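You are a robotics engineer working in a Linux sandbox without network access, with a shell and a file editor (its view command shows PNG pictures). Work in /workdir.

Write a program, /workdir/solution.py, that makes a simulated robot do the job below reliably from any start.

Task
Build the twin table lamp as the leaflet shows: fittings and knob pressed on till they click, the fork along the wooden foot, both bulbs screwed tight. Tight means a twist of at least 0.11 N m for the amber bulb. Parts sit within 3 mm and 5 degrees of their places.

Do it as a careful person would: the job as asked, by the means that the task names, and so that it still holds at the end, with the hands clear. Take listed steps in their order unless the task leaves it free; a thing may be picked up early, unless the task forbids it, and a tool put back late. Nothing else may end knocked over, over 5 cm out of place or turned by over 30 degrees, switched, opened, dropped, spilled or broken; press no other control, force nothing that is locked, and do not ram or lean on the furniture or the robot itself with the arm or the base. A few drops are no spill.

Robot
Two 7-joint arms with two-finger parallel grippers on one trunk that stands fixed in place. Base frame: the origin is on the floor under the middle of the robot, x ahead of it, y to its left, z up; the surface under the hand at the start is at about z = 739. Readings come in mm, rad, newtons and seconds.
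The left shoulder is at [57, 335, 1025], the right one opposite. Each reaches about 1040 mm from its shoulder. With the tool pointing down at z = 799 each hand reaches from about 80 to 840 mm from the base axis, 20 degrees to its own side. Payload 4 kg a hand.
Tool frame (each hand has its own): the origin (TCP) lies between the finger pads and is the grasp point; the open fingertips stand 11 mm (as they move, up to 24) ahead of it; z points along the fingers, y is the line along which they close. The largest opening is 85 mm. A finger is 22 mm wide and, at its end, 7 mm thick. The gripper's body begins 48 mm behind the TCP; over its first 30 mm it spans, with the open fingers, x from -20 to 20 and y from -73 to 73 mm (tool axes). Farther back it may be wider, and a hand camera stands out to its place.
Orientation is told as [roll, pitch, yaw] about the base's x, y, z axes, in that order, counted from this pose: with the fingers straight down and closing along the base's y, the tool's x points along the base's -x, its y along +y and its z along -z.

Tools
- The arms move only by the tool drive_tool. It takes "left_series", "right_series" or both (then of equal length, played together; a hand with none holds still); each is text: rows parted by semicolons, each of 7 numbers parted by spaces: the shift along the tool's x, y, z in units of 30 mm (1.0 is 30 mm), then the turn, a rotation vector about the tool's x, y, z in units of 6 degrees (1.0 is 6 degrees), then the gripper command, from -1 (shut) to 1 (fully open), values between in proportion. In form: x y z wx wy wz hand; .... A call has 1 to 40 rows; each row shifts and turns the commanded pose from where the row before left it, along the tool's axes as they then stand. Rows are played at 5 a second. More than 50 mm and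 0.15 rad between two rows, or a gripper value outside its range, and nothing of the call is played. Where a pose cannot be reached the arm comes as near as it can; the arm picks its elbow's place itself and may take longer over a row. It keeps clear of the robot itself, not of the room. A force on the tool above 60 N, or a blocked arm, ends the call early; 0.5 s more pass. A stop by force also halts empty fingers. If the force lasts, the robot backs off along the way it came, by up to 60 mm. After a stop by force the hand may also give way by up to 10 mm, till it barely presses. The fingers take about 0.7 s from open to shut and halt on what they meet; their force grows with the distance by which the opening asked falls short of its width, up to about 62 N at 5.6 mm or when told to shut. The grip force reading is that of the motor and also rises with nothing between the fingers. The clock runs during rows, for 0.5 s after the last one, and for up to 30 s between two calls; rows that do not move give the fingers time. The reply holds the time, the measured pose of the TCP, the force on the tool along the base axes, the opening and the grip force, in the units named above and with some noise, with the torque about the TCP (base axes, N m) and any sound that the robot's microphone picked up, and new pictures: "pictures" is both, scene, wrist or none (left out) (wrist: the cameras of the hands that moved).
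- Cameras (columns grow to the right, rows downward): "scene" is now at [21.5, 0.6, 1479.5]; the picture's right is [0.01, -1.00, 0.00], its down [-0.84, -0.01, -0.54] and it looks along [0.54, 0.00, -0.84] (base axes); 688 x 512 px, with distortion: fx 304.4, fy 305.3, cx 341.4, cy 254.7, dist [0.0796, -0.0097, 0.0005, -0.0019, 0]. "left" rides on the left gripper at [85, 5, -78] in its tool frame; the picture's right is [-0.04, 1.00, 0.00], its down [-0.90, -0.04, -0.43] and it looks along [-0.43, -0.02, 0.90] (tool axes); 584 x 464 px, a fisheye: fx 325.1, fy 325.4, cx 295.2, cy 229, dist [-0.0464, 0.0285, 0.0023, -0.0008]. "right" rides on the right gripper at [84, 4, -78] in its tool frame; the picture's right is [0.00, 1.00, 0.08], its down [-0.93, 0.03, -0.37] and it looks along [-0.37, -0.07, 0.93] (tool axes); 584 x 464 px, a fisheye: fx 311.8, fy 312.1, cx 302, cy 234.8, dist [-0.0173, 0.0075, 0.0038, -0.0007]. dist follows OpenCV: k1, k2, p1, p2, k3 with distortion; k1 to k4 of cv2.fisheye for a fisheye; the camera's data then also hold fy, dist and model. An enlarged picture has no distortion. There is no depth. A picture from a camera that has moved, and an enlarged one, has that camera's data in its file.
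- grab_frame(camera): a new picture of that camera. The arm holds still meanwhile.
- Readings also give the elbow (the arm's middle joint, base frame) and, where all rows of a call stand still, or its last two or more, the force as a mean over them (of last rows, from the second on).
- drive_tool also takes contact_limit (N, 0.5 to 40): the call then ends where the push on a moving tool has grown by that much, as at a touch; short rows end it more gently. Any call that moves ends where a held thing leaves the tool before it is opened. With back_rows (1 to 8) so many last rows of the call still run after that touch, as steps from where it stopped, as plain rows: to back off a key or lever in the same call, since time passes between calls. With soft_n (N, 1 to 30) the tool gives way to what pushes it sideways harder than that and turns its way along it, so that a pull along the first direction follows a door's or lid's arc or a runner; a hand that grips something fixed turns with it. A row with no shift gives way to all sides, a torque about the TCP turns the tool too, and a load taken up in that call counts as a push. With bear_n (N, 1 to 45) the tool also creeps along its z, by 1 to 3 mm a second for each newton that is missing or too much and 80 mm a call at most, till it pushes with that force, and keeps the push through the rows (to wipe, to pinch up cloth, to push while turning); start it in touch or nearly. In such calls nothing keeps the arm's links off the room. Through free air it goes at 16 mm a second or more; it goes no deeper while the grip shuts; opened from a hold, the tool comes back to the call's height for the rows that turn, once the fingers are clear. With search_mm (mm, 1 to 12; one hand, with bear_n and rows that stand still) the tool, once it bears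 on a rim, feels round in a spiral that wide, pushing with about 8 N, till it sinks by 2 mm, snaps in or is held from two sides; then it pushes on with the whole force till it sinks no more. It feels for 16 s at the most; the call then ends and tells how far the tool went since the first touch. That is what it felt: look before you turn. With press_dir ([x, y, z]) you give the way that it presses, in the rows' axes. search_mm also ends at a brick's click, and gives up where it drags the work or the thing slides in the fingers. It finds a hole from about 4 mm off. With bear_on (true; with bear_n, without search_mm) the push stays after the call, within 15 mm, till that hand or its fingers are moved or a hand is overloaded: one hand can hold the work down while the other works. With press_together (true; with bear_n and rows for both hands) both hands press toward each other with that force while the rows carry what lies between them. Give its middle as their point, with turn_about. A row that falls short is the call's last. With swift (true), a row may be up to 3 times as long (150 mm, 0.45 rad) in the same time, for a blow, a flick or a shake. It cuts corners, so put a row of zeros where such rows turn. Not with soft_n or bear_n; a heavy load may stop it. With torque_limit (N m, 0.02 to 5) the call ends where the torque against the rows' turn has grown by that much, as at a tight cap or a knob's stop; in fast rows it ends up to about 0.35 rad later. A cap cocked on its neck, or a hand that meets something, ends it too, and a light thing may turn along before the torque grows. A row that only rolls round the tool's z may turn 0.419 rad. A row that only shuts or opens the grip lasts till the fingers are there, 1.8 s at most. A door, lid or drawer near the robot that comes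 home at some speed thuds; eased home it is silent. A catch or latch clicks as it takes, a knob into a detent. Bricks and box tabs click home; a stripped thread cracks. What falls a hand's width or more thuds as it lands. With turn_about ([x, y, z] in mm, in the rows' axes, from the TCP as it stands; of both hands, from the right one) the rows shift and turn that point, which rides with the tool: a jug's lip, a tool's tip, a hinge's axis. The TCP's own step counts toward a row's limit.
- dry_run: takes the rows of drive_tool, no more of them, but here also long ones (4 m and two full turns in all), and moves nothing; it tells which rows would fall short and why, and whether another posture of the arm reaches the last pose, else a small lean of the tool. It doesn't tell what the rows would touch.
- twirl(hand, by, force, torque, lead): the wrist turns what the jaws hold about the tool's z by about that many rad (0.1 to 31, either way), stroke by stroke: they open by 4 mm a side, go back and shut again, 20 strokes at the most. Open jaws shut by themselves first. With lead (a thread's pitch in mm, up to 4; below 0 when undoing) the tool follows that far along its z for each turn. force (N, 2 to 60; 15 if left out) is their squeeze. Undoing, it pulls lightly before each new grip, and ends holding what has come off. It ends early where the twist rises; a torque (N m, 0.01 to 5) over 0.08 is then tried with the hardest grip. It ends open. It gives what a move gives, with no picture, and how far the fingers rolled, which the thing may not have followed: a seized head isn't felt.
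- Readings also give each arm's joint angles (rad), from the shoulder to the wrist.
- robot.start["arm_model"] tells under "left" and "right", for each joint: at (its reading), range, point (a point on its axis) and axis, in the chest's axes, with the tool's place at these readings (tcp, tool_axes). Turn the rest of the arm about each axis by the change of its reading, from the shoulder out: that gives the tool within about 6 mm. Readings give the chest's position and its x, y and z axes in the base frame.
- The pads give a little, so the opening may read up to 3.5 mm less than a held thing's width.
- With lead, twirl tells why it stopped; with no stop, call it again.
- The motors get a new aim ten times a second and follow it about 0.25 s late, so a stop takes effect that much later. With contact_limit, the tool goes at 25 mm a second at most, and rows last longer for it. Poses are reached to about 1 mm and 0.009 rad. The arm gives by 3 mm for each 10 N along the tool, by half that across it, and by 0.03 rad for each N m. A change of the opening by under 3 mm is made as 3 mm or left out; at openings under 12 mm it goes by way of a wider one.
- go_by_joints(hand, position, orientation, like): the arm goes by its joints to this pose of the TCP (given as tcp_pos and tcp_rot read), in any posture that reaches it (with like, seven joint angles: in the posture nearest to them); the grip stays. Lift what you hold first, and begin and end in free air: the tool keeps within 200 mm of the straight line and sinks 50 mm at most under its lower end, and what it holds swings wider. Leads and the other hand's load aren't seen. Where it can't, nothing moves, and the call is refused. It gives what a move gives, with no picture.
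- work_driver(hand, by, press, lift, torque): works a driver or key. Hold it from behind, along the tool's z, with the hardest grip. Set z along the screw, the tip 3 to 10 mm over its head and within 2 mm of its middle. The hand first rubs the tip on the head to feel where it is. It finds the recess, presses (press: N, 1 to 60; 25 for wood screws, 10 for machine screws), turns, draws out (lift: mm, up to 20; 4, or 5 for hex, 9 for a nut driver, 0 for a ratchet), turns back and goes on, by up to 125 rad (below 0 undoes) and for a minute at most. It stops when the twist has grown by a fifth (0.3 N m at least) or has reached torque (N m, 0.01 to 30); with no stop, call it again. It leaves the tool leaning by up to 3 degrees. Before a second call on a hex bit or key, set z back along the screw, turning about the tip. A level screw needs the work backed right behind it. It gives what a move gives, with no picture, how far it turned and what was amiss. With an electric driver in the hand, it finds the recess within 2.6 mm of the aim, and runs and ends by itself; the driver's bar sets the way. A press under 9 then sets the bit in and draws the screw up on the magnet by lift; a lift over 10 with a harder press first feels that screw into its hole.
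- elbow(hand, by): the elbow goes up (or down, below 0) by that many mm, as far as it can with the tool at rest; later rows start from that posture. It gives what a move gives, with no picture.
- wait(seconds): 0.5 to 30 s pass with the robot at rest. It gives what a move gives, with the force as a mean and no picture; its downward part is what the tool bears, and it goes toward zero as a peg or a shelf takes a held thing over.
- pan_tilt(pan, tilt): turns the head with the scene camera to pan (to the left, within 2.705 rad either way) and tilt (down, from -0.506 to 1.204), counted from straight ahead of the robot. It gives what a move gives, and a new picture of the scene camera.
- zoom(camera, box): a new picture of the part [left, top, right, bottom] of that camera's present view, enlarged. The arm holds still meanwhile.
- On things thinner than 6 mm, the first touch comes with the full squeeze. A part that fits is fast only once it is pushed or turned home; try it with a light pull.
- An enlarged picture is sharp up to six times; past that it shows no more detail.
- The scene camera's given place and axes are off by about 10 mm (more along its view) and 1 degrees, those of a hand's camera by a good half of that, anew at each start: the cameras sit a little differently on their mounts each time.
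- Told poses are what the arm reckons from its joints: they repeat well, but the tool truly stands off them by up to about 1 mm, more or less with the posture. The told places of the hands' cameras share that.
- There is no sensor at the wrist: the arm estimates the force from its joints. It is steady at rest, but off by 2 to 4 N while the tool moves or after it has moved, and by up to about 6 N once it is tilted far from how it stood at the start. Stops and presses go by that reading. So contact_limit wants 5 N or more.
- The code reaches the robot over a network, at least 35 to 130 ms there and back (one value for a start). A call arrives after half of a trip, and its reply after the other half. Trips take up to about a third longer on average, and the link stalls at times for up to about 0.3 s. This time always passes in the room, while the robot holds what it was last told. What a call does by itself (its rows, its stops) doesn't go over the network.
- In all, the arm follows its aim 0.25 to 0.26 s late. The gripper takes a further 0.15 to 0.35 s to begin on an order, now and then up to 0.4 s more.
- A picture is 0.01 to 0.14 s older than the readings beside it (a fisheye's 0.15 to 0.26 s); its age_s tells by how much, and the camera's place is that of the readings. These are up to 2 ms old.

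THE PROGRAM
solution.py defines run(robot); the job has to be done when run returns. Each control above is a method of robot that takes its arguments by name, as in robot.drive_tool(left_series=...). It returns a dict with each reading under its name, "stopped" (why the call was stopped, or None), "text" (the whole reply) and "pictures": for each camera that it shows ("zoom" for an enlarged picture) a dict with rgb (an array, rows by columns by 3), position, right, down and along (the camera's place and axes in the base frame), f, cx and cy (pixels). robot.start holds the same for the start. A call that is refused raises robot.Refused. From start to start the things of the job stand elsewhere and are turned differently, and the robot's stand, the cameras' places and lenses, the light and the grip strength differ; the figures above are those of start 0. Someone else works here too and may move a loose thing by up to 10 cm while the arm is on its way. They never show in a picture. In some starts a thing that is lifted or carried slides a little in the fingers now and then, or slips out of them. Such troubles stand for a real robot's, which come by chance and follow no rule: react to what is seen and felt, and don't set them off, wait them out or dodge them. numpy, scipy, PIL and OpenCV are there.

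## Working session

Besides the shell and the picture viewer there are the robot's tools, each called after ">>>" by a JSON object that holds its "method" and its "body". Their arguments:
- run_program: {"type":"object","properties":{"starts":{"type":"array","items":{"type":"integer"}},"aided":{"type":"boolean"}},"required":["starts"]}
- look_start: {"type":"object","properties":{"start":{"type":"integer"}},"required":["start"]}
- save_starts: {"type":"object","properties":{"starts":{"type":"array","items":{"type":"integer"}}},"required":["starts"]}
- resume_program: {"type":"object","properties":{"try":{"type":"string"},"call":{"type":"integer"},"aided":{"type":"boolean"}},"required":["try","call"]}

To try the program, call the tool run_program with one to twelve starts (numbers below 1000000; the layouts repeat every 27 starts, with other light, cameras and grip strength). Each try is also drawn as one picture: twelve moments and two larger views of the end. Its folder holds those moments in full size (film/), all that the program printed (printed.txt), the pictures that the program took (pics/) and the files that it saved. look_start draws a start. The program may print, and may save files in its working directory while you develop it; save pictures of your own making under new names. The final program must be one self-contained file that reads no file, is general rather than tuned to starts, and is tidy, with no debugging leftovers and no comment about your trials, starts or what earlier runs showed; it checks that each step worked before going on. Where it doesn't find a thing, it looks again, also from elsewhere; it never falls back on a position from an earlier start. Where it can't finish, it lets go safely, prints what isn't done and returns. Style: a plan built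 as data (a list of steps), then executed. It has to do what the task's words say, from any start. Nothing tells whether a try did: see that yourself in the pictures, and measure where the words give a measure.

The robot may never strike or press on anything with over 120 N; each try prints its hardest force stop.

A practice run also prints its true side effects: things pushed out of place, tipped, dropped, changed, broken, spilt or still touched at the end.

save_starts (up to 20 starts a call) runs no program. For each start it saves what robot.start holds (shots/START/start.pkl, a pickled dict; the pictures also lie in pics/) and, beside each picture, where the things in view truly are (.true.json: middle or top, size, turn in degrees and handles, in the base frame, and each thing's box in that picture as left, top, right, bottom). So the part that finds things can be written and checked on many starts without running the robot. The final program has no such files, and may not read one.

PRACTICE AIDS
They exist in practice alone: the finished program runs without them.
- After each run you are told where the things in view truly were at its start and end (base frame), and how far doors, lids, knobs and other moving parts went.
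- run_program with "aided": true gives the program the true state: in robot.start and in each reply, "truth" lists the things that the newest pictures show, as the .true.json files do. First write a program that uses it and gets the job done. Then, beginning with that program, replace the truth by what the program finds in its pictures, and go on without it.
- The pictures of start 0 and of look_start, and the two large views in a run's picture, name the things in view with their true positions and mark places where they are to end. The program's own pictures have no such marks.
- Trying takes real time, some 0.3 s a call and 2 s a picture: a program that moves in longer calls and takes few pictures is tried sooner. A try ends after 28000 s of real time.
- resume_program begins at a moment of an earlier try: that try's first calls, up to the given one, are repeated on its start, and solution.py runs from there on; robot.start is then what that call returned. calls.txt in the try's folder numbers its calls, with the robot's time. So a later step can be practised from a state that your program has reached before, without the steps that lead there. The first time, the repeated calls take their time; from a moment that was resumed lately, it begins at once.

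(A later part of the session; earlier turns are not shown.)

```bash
            ahead = apply(turn(closing * lean), -Z)
            side = np.cross(closing, ahead)
            height = grip.floor * scale - PAD_DEPTH * (ahead @ axis) + PAD_HALF_WIDTH * abs(side @ axis)
            pinch = apply(part.pose, Z * np.clip(height, *np.multiply(grip.heights, scale)))
            pinch[2] = max(pinch[2], ground + 3 + PAD_DEPTH * np.cos(lean) + PAD_HALF_WIDTH * abs(np.sin(lean)))
            tool = backed(frame(side, closing, ahead, pinch), fingertip(grip.width * scale) - PAD_DEPTH)
            pose = part.pose if part.has_heading else part.pose @ turn(Z * yaw * np.sign(axis[2]))
            yield grip.cost + abs(lean) + 2 * lean ** 2 + 3 * abs(closing @ axis), \
                Hold(part, inverse(tool) @ pose, grip.width * scale), tool

    def picks(self, part):
        ways = []
        for cost, hold, tool in self.holds(part):
            if part.shape.distance(apply(inverse(hold.held), hand_points(hold.opening))).min() > 0.8:
                ways += [Way(cost + self.cost(arm, hold, tool, LIFT), arm, hold, tool) for arm in self.rig.arms]
        return by_cost(ways)

    def placings(self, way, goals, lift, most_lean):
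        """The way, carried on to each of the part's goal poses that suits it, best first."""
        arm, hold, ways = way.arm, way.hold, []
        end_on = max(0, 0.9 - angle(apply(inverse(hold.held), arm.mount[:3, 3]) - hold.part.shape.middle, Z))
        for tool in map(hold.tool, goals):
            lean = angle(tool[:3, 2], -Z)
            if lean < most_lean:
                cost = 2 * lean + 2 * lean ** 2 + end_on * (10 if hold.part.kind == "bulb" else 1)
                ways.append(Way(way.cost + cost + self.cost(arm, hold, tool, lift), arm, hold, way.pick, tool))
        return by_cost(ways)

    def transfer(self, picks, goals, lift, most_lean):
        """The best way from one of the picks to one of the goals that the robot can follow, or None."""
        ways = []
        for pick in picks:
            if len(ways) > 8 and pick.cost > ways[8].cost:
                break
            ways = by_cost(ways + self.placings(pick, goals, lift, most_lean)[:2])
        for way in ways[:20]:
            arm, lifted, above = way.arm, shift(Z * LIFT) @ way.pick, shift(Z * lift) @ way.place
            there = self.route(arm, arm.pose, hover(arm, way.pick), None)
            onward = there and self.route(arm, lifted, above, way.hold)
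            if onward and arm.can_follow([*there, way.pick, lifted, *onward, way.place]):
                return way
        return None

    def cloud(self, hold):
        """Points on the hand and on what it holds."""
        if hold is None:
            return hand_points(WIDEST)
        return np.vstack([hand_points(round(hold.width)), apply(hold.held, hold.part.shape.skin(5)[0])])

    def route(self, arm, start, end, hold):
        """Waypoints from start to end, over the loose things and clear of the lamp; None if there are none."""
        cloud, load = self.cloud(hold), hold and hold.part
        needed = np.minimum(self.clearances(arm, cloud, [start, end], load), 23) - 3
        for floor in self.bench.table + np.arange(115, 330, 35):
            rises = [(pose, floor - apply(pose, cloud)[:, 2].min()) for pose in (start, end)]
            waypoints = [arm.raised(pose, pose[2, 3] + rise) for pose, rise in rises if rise > 5] + [end]
            poses = arm.path([start, *waypoints], 15, 0.12)
            if all(map(arm.reaches, poses[2:])) and (self.clearances(arm, cloud, poses, load) > needed).all():
                return waypoints
        return None

    def vantage(self, arm, above, mouth):
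        """A pose near the given one from which the camera sees the mouth of a seat past the held part."""
        hold, rim = arm.hold, mouth + 14 * ring(ROUND)
        options = [(above, -np.inf)]
        for share, rise in itertools.product((0.25, 0.5, 0.75, 1), (0, 20, 50, 90)):
            pose = shift(share * (mouth - (above @ arm.mount)[:3, 3]) * [1, 1, 0]) @ above
            pose = arm.raised(pose, pose[2, 3] + rise)
            camera = pose @ arm.mount
            ray, back = mouth - camera[:3, 3], inverse(pose @ hold.held)
            line = arm.line(above, pose, 10, 1)
            if (np.isfinite(arm.strain(pose)) and angle(ray, camera[:3, 2]) < 0.5
                    and self.clearances(arm, self.cloud(hold), line, hold.part).min() > 6):
                hidden = hold.part.shape.hides(apply(back, rim), apply(back, camera[:3, 3])).mean()
                options.append((pose, -2 * hidden - angle(ray, -Z) - abs(rise - 20) / 200))
        return best_of(options)[0]


E
cat > src/80_builder.py <<'E'
# ---------------------------------------------------------------- doing the steps

TABLE_GUESS = 739.0
STATIONS = [(410, 320, 0.3), (570, 330, 0.4), (720, 320, 0.45), (720, 80, 0.45), (570, 90, 0.4), (410, 80, 0.3)]
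CIRCUIT = [(2.4, 0, 0), (1.2, 0.1, 0.45), (1.2, 0.1, -0.4), (0, 0.45, 0), (-1.2, 0.1, 0.4), (-1.2, 0.1, -0.45),
           (-2.4, 0.15, 0)]
ATTEMPTS = 6
GLOBE = 40.0  # the height of the middle of a bulb's globe


class Builder:
    """Looks, takes the parts and fits them."""

    def __init__(self, robot):
        self.rig = Rig(robot)
        self.bench = self.planner = None

    # ---- moving and looking

    def travel(self, arm, pose):
        """Takes an arm to the pose through free air, with the other one parked."""
        for other in self.rig.arms:
            if other is not arm:
                self.park(other)
        self.move(arm, pose)

    def park(self, arm):
        if length(arm.position - arm.parking[:3, 3]) > 15:
            self.move(arm, arm.parking)

    def move(self, arm, pose):
        waypoints = self.planner.route(arm, arm.pose, pose, arm.hold) if self.planner else [pose]
        if not waypoints:
            raise Trouble(f"the {arm.hand} arm has no clear way")
        arm.go(*waypoints, step=30 if arm.hold else 45)

    def tour(self, arm, poses):
        """Wide pictures from as many of the poses as the arm can get to."""
        arm.asked_gap, views = WIDEST, []
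        for pose in poses:
            if not self.planner or np.isfinite(arm.strain(pose)) and self.planner.is_roomy(arm, pose):
                self.travel(arm, pose)
                views.append(arm.look_wide())
        return views

    def look_over_table(self, outward):
        return [view for arm in self.rig.arms for view in self.tour(arm, [
            tool_pose([x, arm.side * (y + outward), TABLE_GUESS + 300], arm.side * np.pi, (0, -lean))
            for x, y, lean in STATIONS])]

    def look_round(self, arm, point, distance):
        """Pictures of a point from all sides: the circuit lists the hand's roll and its outward and sideways lean."""
        bearing = heading(point - arm.shoulder)
        out, sideways = ring(bearing + np.array([0, np.pi / 2]))
        turns = [tool_pose([0, 0, 0], bearing + np.pi + roll, out * aside - sideways * ahead) for roll, ahead, aside in CIRCUIT]
        poses = [shift(point - apply(turned @ arm.mount, Z * distance)) @ turned for turned in turns]
        return self.tour(arm, [arm.raised(pose, max(pose[2, 3], TABLE_GUESS + 155)) for pose in poses])

    def get_bearings(self, outward):
        """Finds the foot, calibrates both hand cameras on it, and takes stock."""
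        views, shape = self.look_over_table(outward), SHAPES["foot"].scaled(0.97)
        learn_table_colour(views, TABLE_GUESS)
        rough, merit = rough_foot(shape, Volume(views, TABLE_GUESS))
        if merit < CREDIBLE:
            raise Trouble("the foot is not to be seen")
        for arm in self.rig.arms[::-1]:
            views += self.look_round(arm, apply(rough, shape.middle), 260)
            arm.go(arm.raised(arm.pose, TABLE_GUESS + 260))
        found = calibrate(shape, rough, views)
        if found is None:
            raise Trouble("the pictures of the foot disagree")
        bench = Bench(found[0], 0.97 * found[1])
        bench.update(Volume(views, bench.table), PLAN[0])
        self.bench, self.planner = bench, Planner(self.rig, bench)

    def take_stock(self, step, outward):
        views = self.look_over_table(outward)
        for arm in self.rig.arms[::-1]:
            views += self.look_round(arm, np.array([560, arm.side * (100 + outward), self.bench.table]), 380)
        self.bench.update(Volume(views, self.bench.table), step)

    def sight(self, arm, part):
        """Measures a part's pose from near by."""
        view = arm.look(part.middle, part.shape.radius + 12)
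        pose, merit = part.locate([view], self.bench.things(part), rise=1.5 if part.kind == "fork" else 0.3)
        if merit < CREDIBLE:
            raise Trouble(f"the {part.kind} is not where it was")
        part.pose = pose

    def sight_load(self, arm):
        """Measures how the part sits in the fingers; returns how far that is from what was thought."""
        hold, tool = arm.hold, arm.pose
        shape, thought = hold.part.shape, tool @ hold.held
        view = arm.look(apply(thought, shape.middle), shape.radius + 10)
        plane = [unit(np.cross(apply(thought, shape.middle) - view.eye, tool[:3, 1])), 0.2 * tool[:3, 1]]
        moves = freedom(1.5, 1, 1.5, 0.01, 0.04, 0.03 * (hold.part.kind == "fork"), axes=tool)
        pose, merit = locate(shape, [thought], [view], moves, span=4, plane=plane)
        if merit < 0.55:
            pinch = apply(tool, Z * (fingertip(hold.width) - PAD_DEPTH))
            guesses = [shift(-Z * sunk) @ turn(tool[:3, 1] * by, pinch) @ thought
                       for sunk in (0, 4, 8) for by in spaced(-0.4, 0.4, 0.08)]
            pose, merit = best_of([(pose, merit), locate(shape, guesses, [view], 2 * moves, span=8, plane=plane)])
        if merit < CREDIBLE:
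            raise Trouble(f"the {hold.part.kind} does not show in the fingers as it should")
        hold.held = inverse(tool) @ pose
        return length(pose[:3, 3] - thought[:3, 3])

    def sight_seat(self, arm, step, views):
        """Adds a picture of the step's seat to the views; returns the seat's pose by all of them."""
        owner = self.bench.lamp[step.onto]
        views.append(arm.look(self.mouth(step), 40))
        if arm.hold:
            views[-1].screens.append((arm.hold.part.shape, arm.pose @ arm.hold.held))
        screens = self.bench.things(owner, *self.bench.loose)
        pose, merit = locate(owner.shape, [owner.pose], views, freedom(4, 4, 0.7, 0, 0, 0), screens, span=8)
        if merit < CREDIBLE:
            raise Trouble(f"the {step.onto} is not where it was")
        return self.bench.seat(step, pose)

    def mouth(self, step):
        return self.bench.seat(step)[:3, 3] + Z * min(step.depth, 15)

    # ---- taking and putting down

    def take(self, way):
        """Closes the fingers on a part."""
        arm, hold, part = way.arm, way.hold, way.hold.part
        part.pose, arm.asked_gap = way.pick @ hold.held, hold.opening
        self.travel(arm, hover(arm, way.pick))
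        self.sight(arm, part)
        arm.go(backed(hold.tool(part.pose), LIFT))
        self.sight(arm, part)
        if arm.feel(hold.tool(part.pose)):
            raise Trouble(f"the fingers met something on their way to the {part.kind}")
        arm.settle(hold.tool(part.pose))
        hold.held = inverse(arm.pose) @ part.pose
        arm.open_to(0)
        if abs(arm.gap - hold.width) > 4:
            arm.open_to(hold.opening)
            raise Trouble(f"the fingers did not close on the {part.kind}")
        arm.hold = hold

    def take_up(self, way):
        self.take(way)
        way.arm.go(shift(Z * LIFT) @ way.arm.pose, step=10)
        self.sight_load(way.arm)

    def let_go(self, arm):
        arm.open_to(arm.hold.opening)
        self.back_off(arm)

    @staticmethod
    def back_off(arm):
        arm.go(backed(arm.pose, LIFT), hover(arm, arm.pose), step=15)

    def placing(self, arm, goals, lift, most_lean):
        """The tool's best pose for putting what it holds at one of the goals, or None."""
        for way in self.planner.placings(Way(0, arm, arm.hold, arm.pose), goals, lift, most_lean)[:10]:
            route = self.planner.route(arm, arm.pose, shift(Z * lift) @ way.place, arm.hold)
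            if route and arm.can_follow([*route, way.place]):
                return way.place
        return None

    def put_down(self, arm):
        """Puts the held part on a free spot of the table, as near to upright as it goes."""
        part = arm.hold.part
        for tilt in table_tilts(part.kind):
            tool = self.placing(arm, self.bench.resting_poses(part, tilt), LIFT, 1.25)
            if tool is not None:
                goal = tool @ arm.hold.held
                self.travel(arm, shift(Z * LIFT) @ tool)
                arm.feel(shift(-Z * 2) @ tool, limit=5)
                part.pose = goal
                return self.let_go(arm)
        raise Trouble(f"there is no place to put the {part.kind} down")

    def seated_poses(self, step, seat):
        """The poses that the part may have in its seat."""
        if step.kind == "fork":
            return [shift(seat[:3, 3]) @ turn(Z * (heading(self.bench.lamp["foot"].pose[:3, 0]) + yaw)) for yaw in (0, np.pi)]
        return [shift(seat[:3, 3]) @ turn(Z * yaw) for yaw in ROUND]

    def entry(self, step):
        """The goals of a step, the height from which the part comes down, and how far the tool may lean."""
        return (self.seated_poses(step, self.bench.seat(step)), step.depth * self.bench.scale + 10,
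                1.25 if step.kind == "bulb" else 0.6)

    def fetch(self, step):
        """Takes up a part so that it can go into its seat; one that lies badly is put down better first."""
        for _ in range(4):
            parts = [part for part in self.bench.loose if part.kind == step.kind]
            if not parts:
                raise Trouble(f"no {step.kind} is to be seen")
            picks = {part: self.planner.picks(part) for part in parts}
            way = self.planner.transfer(by_cost(sum(picks.values(), [])), *self.entry(step))
            if way:
                self.take_up(way)
                return way.arm
            detours = (self.planner.transfer(picks[part], self.bench.resting_poses(part, tilt), LIFT, 1.2)
                       for tilt in table_tilts(step.kind) for part in parts)
            way = next(filter(None, detours), None)
            if not way:
                break
            self.take_up(way)
            self.put_down(way.arm)
        raise Trouble(f"no hand can take the {step.kind} to its seat")

    # ---- fitting

    def line_up(self, arm, step):
        """Brings the held part right over the mouth of its seat; returns the seat's measured pose."""
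        goals, lift, most_lean = self.entry(step)
        tool = self.placing(arm, goals, lift, most_lean + 0.15)
        if tool is None:
            raise Trouble(f"the {step.kind} cannot get to its seat as it is held")
        self.travel(arm, self.planner.vantage(arm, shift(Z * lift) @ tool, self.mouth(step)))
        self.sight_load(arm)
        views = []
        seat = self.sight_seat(arm, step, views)
        for _ in range(3):
            arm.go(self.over_seat(arm, step, seat, lift), step=20)
            if self.sight_load(arm) < 1.5:
                break
        seat = self.sight_seat(arm, step, views)
        arm.go(self.over_seat(arm, step, seat, lift - 6))
        arm.settle(self.over_seat(arm, step, seat, lift - 6))
        return seat

    def over_seat(self, arm, step, seat, height):
        """The nearest pose of the tool at which the held part stands upright over the seat."""
        now = arm.pose @ arm.hold.held
        goal = shift(seat[:3, 3] - now[:3, 3]) @ turn(swing(now[:3, 2], Z), now[:3, 3]) @ now
        if step.kind == "fork":
            goal = max(self.seated_poses(step, seat), key=lambda pose: pose[:3, 0] @ now[:3, 0])
        return shift(Z * height) @ arm.hold.tool(goal)

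    @staticmethod
    def left_to_go(arm, seat):
        return (arm.pose @ arm.hold.held)[2, 3] - seat[2, 3]

    def enter(self, arm, step, within):
        """Leads the held part into its seat till it is within so many mm of home; returns the seat's pose."""
        for _ in range(3):
            seat = self.line_up(arm, step)
            start = arm.pose
            arm.feel(shift(-Z * (self.left_to_go(arm, seat) + 1.5)) @ start, limit=6)
            if within < self.left_to_go(arm, seat) < 25:
                arm.bear(9, search_mm=4)
                arm.bear(1)
            if self.left_to_go(arm, seat) < within:
                return seat
            arm.go(shift(Z * 6) @ start, step=10)
        raise Trouble(f"the {step.kind} does not go into its seat")

    def leave_in_seat(self, arm, step, seat):
        """Lets the part go; returns how far above home it is then seen to stand."""
        part = self.bench.lamp[step.name] = arm.hold.part
        self.bench.loose = [other for other in self.bench.loose if other is not part]
        part.pose = shift(Z * max(self.left_to_go(arm, seat), 0)) @ seat
        self.let_go(arm)
        return self.check_seat(arm, step, seat)

    def check_seat(self, arm, step, seat):
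        part = self.bench.lamp[step.name]
        pose, merit = self.bench.in_seat(step, seat, [arm.look(part.middle, part.shape.radius + 12)])
        if merit < CREDIBLE:
            raise Trouble(f"the {step.name} does not show in its seat")
        if step.kind == "fork":
            part.pose = shift(seat[:3, 3]) @ turn(Z * heading(pose[:3, 0]))
        return pose[2, 3] - seat[2, 3]

    def press_on(self, step):
        """Presses a part into its seat till it clicks."""
        clicks = self.rig.clicks
        if step.name in self.bench.lamp:
            way = next(iter(self.planner.picks(self.bench.lamp[step.name])), None)
            if not way:
                raise Trouble(f"no hand can take hold of the {step.name} again")
            self.take(way)
            arm, seat = way.arm, self.bench.seat(step)
        else:
            arm = self.fetch(step)
            seat = self.enter(arm, step, step.depth * self.bench.scale - 2.5)
        for force in (12, 22, 32, 45):
            arm.bear(force)
            if self.rig.clicks > clicks:
                break
        arm.bear(1)
        proud = self.leave_in_seat(arm, step, seat)
        if self.rig.clicks == clicks and proud > 2:
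            raise Trouble(f"the {step.name} has not clicked home")

    def set_on(self, step):
        """Sets a shade over its bulb on to the holder."""
        if step.name in self.bench.lamp:
            if self.bench.lamp[step.name].pose[2, 3] - self.bench.seat(step)[2, 3] < 3:
                return
            self.bench.loose.append(self.bench.lamp.pop(step.name))
        arm = self.fetch(step)
        if self.leave_in_seat(arm, step, self.enter(arm, step, 2.5)) > 3:
            raise Trouble(f"the {step.name} does not sit on its holder")

    def screw_in(self, step):
        """Stands a bulb in its socket, takes it from above and turns it tight."""
        if step.name not in self.bench.lamp:
            arm = self.fetch(step)
            self.leave_in_seat(arm, step, self.enter(arm, step, 11 * self.bench.scale))
        bulb = self.bench.lamp[step.name]
        globe = GLOBE * self.bench.scale
        arm, tool = self.from_above(bulb.pose[:3, 3] + Z * (globe + 10), 52)
        for torque in (0.2, 0.2, 0.14):
            seat = self.sight_seat(arm, step, [])
            proud = np.clip(self.check_seat(arm, step, seat), 0, 9)
            tool = shift(seat[:3, 3] + Z * (proud + globe + 10) - arm.position) @ arm.pose
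            arm.go(backed(tool, LIFT))
            if arm.feel(tool):
                raise Trouble("the fingers met something on their way to the bulb")
            arm.settle(tool)
            reply = self.rig.call("twirl", hand=arm.hand, by=20, force=20, torque=torque, lead=2.8)
            self.back_off(arm)
            arm.unwind()
            if "twist" in (reply["stopped"] or "") and self.check_seat(arm, step, seat) < 3:
                bulb.pose = seat
                return
        raise Trouble(f"the {step.name} does not get tight")

    def from_above(self, point, gap, yaws=ROUND):
        """Brings the better placed hand over a point, fingers straight down; returns it and its pose at the point."""
        options = [(arm, tool_pose(point, yaw)) for arm in self.rig.arms for yaw in yaws]
        arm, tool = min(options, key=lambda option: option[0].strain(backed(option[1], LIFT)))
        if not arm.reaches(backed(tool, LIFT)):
            raise Trouble("the top of the lamp is out of reach")
        arm.asked_gap = gap
        self.travel(arm, hover(arm, tool))
        return arm, tool

    def straighten(self, step):
        """Sees whether the fork still lies along the foot, and swings it back by a shade if not."""
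        foot, fork = self.bench.lamp["foot"], self.bench.lamp[step.name]
        for _ in range(4):
            arm = min(self.rig.arms, key=lambda arm: length(arm.shoulder - fork.middle))
            bearing = heading(fork.middle - arm.shoulder)
            turned = tool_pose([0, 0, 0], bearing + np.pi, -0.4 * ring(np.array(bearing + np.pi / 2)))
            arm.asked_gap = WIDEST
            self.travel(arm, shift(fork.middle - apply(turned @ arm.mount, Z * 290)) @ turned)
            views = [arm.look(fork.middle, 170)]
            foot.pose, merit = foot.locate(views, self.bench.things(foot))
            if min(merit, self.bench.follow_fork(views)) < CREDIBLE:
                raise Trouble("the lamp is not where it was")
            twist = wrap(heading(fork.pose[:3, 0]) - heading(foot.pose[:3, 0]), np.pi)
            if abs(twist) < np.radians(1.5):
                return
            self.swing_fork(fork, -twist)
        raise Trouble("the fork does not stay along the foot")

    def swing_fork(self, fork, by):
        shades = [part for part in self.bench.lamp.values() if part.kind == "shade"]
        shade = min(shades, key=lambda part: min(length(part.middle - arm.shoulder) for arm in self.rig.arms))
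        rim = Z * 70 * self.bench.scale
        arm, tool = self.from_above(shade.pose[:3, 3] + rim, 70, heading(fork.pose[:3, 0]) + np.array([0, np.pi]))
        self.take(Way(0, arm, Hold(shade, inverse(tool) @ shade.pose, GRIPS["shade"][0].width * self.bench.scale), tool))
        arm.feel(turn(Z * by, fork.pose[:3, 3]) @ arm.pose, limit=25)
        self.let_go(arm)

    # ---- the whole job

    def clear_hands(self):
        """Puts down whatever is held and takes both hands out of the way."""
        for arm in sorted(self.rig.arms, key=lambda arm: arm.position[2]):
            if arm.hold:
                self.put_down(arm)
            elif self.planner and not self.planner.is_roomy(arm, arm.pose):
                self.back_off(arm)
            self.park(arm)

    def carry_out(self, step):
        """Does a step; after trouble it clears the hands, looks over the table anew and tries again."""
        for attempt in range(ATTEMPTS):
            outward = (0, 0, 200, -60)[attempt % 4]
            try:
                if attempt:
                    self.clear_hands()
                if not self.bench:
                    self.get_bearings(outward)
                elif attempt:
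                    self.take_stock(step, outward)
                getattr(self, step.action)(step)
                return True
            except Trouble as trouble:
                print(f"{step.name}: {trouble}")
        return False


def run(robot):
    builder = Builder(robot)
    for arm in builder.rig.arms:
        arm.unwind()
    undone = list(itertools.dropwhile(builder.carry_out, PLAN))
    try:
        builder.clear_hands()
    except Trouble as trouble:
        print(f"The hands are not clear: {trouble}")
    print("Not done: " + ", ".join(f"{step.action} {step.name}" for step in undone) if undone else "The lamp is built.")
E
python3 - <<'E'
s=open('src/10_geometry.py').read()
s=s.replace("X, Y, Z = np.eye(3)\n","X, Y, Z = np.eye(3)\nROUND = np.radians(np.arange(0, 360, 15))\n")
open('src/10_geometry.py','w').write(s)
s=open('src/25_parts.py').read()
s+='''def table_tilts(kind):
    """The tilts at which a part can be put on the bare table."""
    return REST_TILTS[kind][kind == "bulb":]


'''
open('src/25_parts.py','w').write(s)
s=open('src/60_robot.py').read()
s=s.replace("        self.asked_gap, self.hold = WIDEST, None\n\n    def reading","        self.parking = tool_pose([300, self.side * 480, 1060], self.side * 0.9 * np.pi)\n        self.asked_gap, self.hold = WIDEST, None\n\n    def reading")
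open('src/60_robot.py','w').write(s)
s=open('src/70_planner.py').read()
s=s.replace('''    def route(self''','''    def is_roomy(self, arm, pose):
        return self.clearances(arm, self.cloud(None), [pose], None).min() > 25

    def route(self''')
open('src/70_planner.py','w').write(s)
s=open('src/40_fit.py').read()
s=s.replace('''    step = max(span / 8, 0.7)
''','''    if not views:
        return guesses[0], 0.0
    step = max(span / 8, 0.7)
''')
open('src/40_fit.py','w').write(s)
E
cat > exp/dbg.py <<'E'


# ================================================================ DEBUG (not part of the final file)
import pickle, sys, time, traceback
from PIL import Image
np.set_printoptions(precision=1,suppress=True,linewidth=200)
_log=open('log.txt','w')
def log(*a): print(re.sub(r' +',' ',' '.join(map(str,a))).replace('[ ','['),file=_log,flush=True)
_call=Rig.call
_n=[0]
def call(self,name,**kw):
    _n[0]+=1
    r=_call(self,name,**kw)
    h='left' if 'left_series' in kw or kw.get('hand')=='left' or kw.get('camera')=='left' else 'right'
    extra=[l for l in r['text'].split('\n') if not re.match(r'(left_|right_|chest|stopped in|head pan|time:|.*times; it has|(left|right) joints allow)',l)]
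    o={k:v for k,v in kw.items() if 'series' not in k and k!='press_dir'}
    A=self.arms[h=='right']
    if name=='zoom':
        p=r['pictures']['zoom'];Image.fromarray(p['rgb']).save(f'v{_n[0]:03d}.png',compress_level=1)
        pickle.dump(dict({k:v for k,v in p.items() if k!='rgb'},camera=kw['camera'],tool=A.pose,gap=A.gap,fix=A.lens.fix,tint=A.lens.table_tint),open(f'v{_n[0]:03d}.pkl','wb'))
    elif name!='dry_run': log(f' #{_n[0]}',name.replace('drive_tool',''),h[0],o or '','t',r['time'],np.array(r[h+'_tcp_pos']),'F',np.array(r[h+'_ft_force']),'gap',r[h+'_finger_gap'],'J',np.array(r[h+'_joint angles'][4:]),round(r[h+'_elbow'][2]),(r['stopped'] or '').split('; the comm')[0].replace('the force on the tool changed by as much as was asked','TOUCH'),extra or '')
    else: log(f' #{_n[0]}',name,h[0],r['text'][:200].replace('\n',' '))
    return r
Rig.call=call
_pic=Arm.picture
def picture(self,rays):
    v=_pic(self,rays);v.n=_n[0];return v
Arm.picture=picture
_locate=locate;_fits=[];_B=[]
def locate(shape,guesses,views,moves,screens=(),span=6.0,plane=(X,Y)):
    pose,merit=_locate(shape,guesses,views,moves,screens,span,plane)
    f=sys._getframe(1);who=f.f_code.co_name
    if who in('locate','in_seat'): who=f.f_back.f_code.co_name
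    if who!='apparent_pose':
        kind=([k for b in _B for k,s in b.shapes.items() if s is shape]+['?'])[0];g=guesses[0] if len(guesses)<8 else guesses[len(guesses)//(6 if who=='sight_load' else 2)]
        d=pose[:3,3]-g[:3,3];rv=np.degrees(rotation_vector(pose@inverse(g)))
        if who=='sight_load': R=f.f_locals['tool'][:3,:3];d=d@R;rv=rv@R
        log('fit',who,kind,[v.n for v in views][:2],'d',d,'rot',rv,f'm {merit:.2f}')
        _fits.append((who,kind,[v.n for v in views],g,pose,merit));pickle.dump((_B[-1].scale,_fits),open('fits.pkl','wb'))
    return pose,merit
_init=Bench.__init__
def init(self,*a): _init(self,*a);_B.append(self);log('bench',self.lamp['foot'].pose[:3,3],round(self.scale,3))
Bench.__init__=init
_find=Volume.find
def find(self,kind,shape,screens):
    p,m=_find(self,kind,shape,screens)
    log('found',kind,*([] if p is None else [apply(p,shape.middle),round(np.degrees(angle(p[:3,2],Z)))]),f'{m:.2f}');return p,m
Volume.find=find
_mc=Bench.map_clutter
def mc(self,vol):
    _mc(self,vol);pickle.dump(dict(views=[v.n for v in vol.views],fix=[(v.lens.fix,v.lens.table_tint) for v in vol.views],scale=self.scale,table=self.table,heights=(self.clutter<0).sum(2).astype(np.uint8),lamp={k:(p.kind,p.pose) for k,p in self.lamp.items()},loose=[(p.kind,p.pose) for p in self.loose]),open(f'bench{_n[0]:03d}.pkl','wb'))
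Bench.map_clutter=mc
_tr=Planner.transfer
def tr(self,picks,*a):
    w=_tr(self,picks,*a)
    log('way',len(picks),*([w.arm.hand,f'cost {w.cost:.1f} width {w.hold.width:.0f} lean',*(round(np.degrees(angle(t[:3,2],-Z))*np.sign(t[2,0]+1e-9)) for t in (w.pick,w.place)),w.pick[:3,3],w.place[:3,3]] if w else [None]));return w
Planner.transfer=tr
_co=Builder.carry_out
def co(self,step):
    log('STEP',step.action,step.name,'call',_n[0],'cpu',round(time.process_time()));return _co(self,step)
Builder.carry_out=co
_ltg=Builder.left_to_go
def ltg(arm,seat):
    d=(arm.pose@arm.hold.held)[:3,3]-seat[:3,3]
    if getattr(ltg,'n',0)!=_n[0]: log('togo',d[2].round(1),'side',(d*[1,1,0])@arm.pose[:3,:2])
    ltg.n=_n[0];return _ltg(arm,seat)
Builder.left_to_go=staticmethod(ltg)
def _ti(self,*a): Exception.__init__(self,*a);log('TROUBLE',*a)
Trouble.__init__=_ti
_run=run
def run(robot):
    try: _run(robot)
    except Exception: log('CRASH',traceback.format_exc());raise
    log('END cpu',round(time.process_time()))
E
cat > tools/build.sh <<'E'
cd /workdir; cat src/*.py > solution.py; for f in "$@"; do cat exp/$f.py >> solution.py; done; python3 -c "import ast;ast.parse(open('/workdir/solution.py').read())"
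E
cat > tools/lg.sh <<'E'
d=${1:-$(ls -d /workdir/runs/*|tail -1)}; grep -v -E '^ #[0-9]+ [rl] t [^a-z]*gap [^a-z]*$|every row is in reach' $d/log.txt | cut -c1-${2:-200}
E
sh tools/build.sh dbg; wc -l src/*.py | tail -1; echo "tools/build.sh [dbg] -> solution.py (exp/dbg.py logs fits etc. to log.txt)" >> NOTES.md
```

```text
 1776 total
```

>>> {"method": "run_program", "body": {"starts": [4]}}

```text
start 4: the program ran to its end; ended at 1428 s after 885 calls; force stops 0; side effects: none; picture: runs/014_start4/film.png
truly, at the start (base frame, mm): wooden lamp foot middle [489.0, -75.0, 771.0], turned -179.0 degrees; drilled pipe shade middle [488.0, 148.0, 777.0], turned 102.0 degrees; drilled pipe shade middle [724.0, 201.0, 777.0], turned 35.0 degrees; black dimmer knob middle [699.0, -366.0, 751.0], turned 22.0 degrees; white stem pipe middle [569.0, 69.0, 782.0], turned -71.0 degrees; grey pipe fork middle [740.0, -33.0, 796.0], turned -101.0 degrees; red end cap middle [646.0, -144.0, 752.0], turned -77.0 degrees; black lamp holder middle [426.0, -325.0, 766.0], turned -156.0 degrees; amber bulb middle [655.0, 2.0, 757.0], turned 148.0 degrees; black lamp holder middle [607.0, -344.0, 767.0], turned -119.0 degrees; amber bulb middle [747.0, -161.0, 757.0], turned 62.0 degrees; blue gland nut middle [529.0, 265.0, 767.0], turned -106.0 degrees; opal bulb middle [632.0, 237.0, 775.0], turned -106.0 degrees; white cable gland middle [579.0, 252.0, 763.0], turned -106.0 degrees; drilled parts block middle [579.0, 252.0, 754.0], turned -106.0 degrees; four-hole block middle [621.0, -248.0, 752.0], turned -87.0 degrees
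truly, at the end (base frame, mm): wooden lamp foot middle [487.0, -85.0, 771.0], turned 175.0 degrees; drilled pipe shade middle [425.0, -91.0, 946.0], turned 87.0 degrees; drilled pipe shade middle [548.0, -103.0, 945.0], turned -7.0 degrees; black dimmer knob middle [432.0, -52.0, 786.0], turned 53.0 degrees; white stem pipe middle [486.0, -97.0, 819.0], turned -92.0 degrees; grey pipe fork middle [486.0, -97.0, 873.0], turned 175.0 degrees; red end cap middle [486.0, -97.0, 900.0], turned -108.0 degrees; black lamp holder middle [425.0, -91.0, 918.0], turned -141.0 degrees; amber bulb middle [548.0, -103.0, 955.0], turned 59.0 degrees; black lamp holder middle [548.0, -103.0, 917.0], turned -129.0 degrees; amber bulb middle [425.0, -91.0, 955.0], turned -92.0 degrees; cream lamp holder middle [483.0, 329.0, 762.0], turned -84.0 degrees; blue gland nut middle [529.0, 265.0, 767.0], turned -106.0 degrees
cap: the cap does not show in its seat
second shade: no hand can take the shade to its seat
second shade: no hand can take the shade to its seat
The lamp is built.
```

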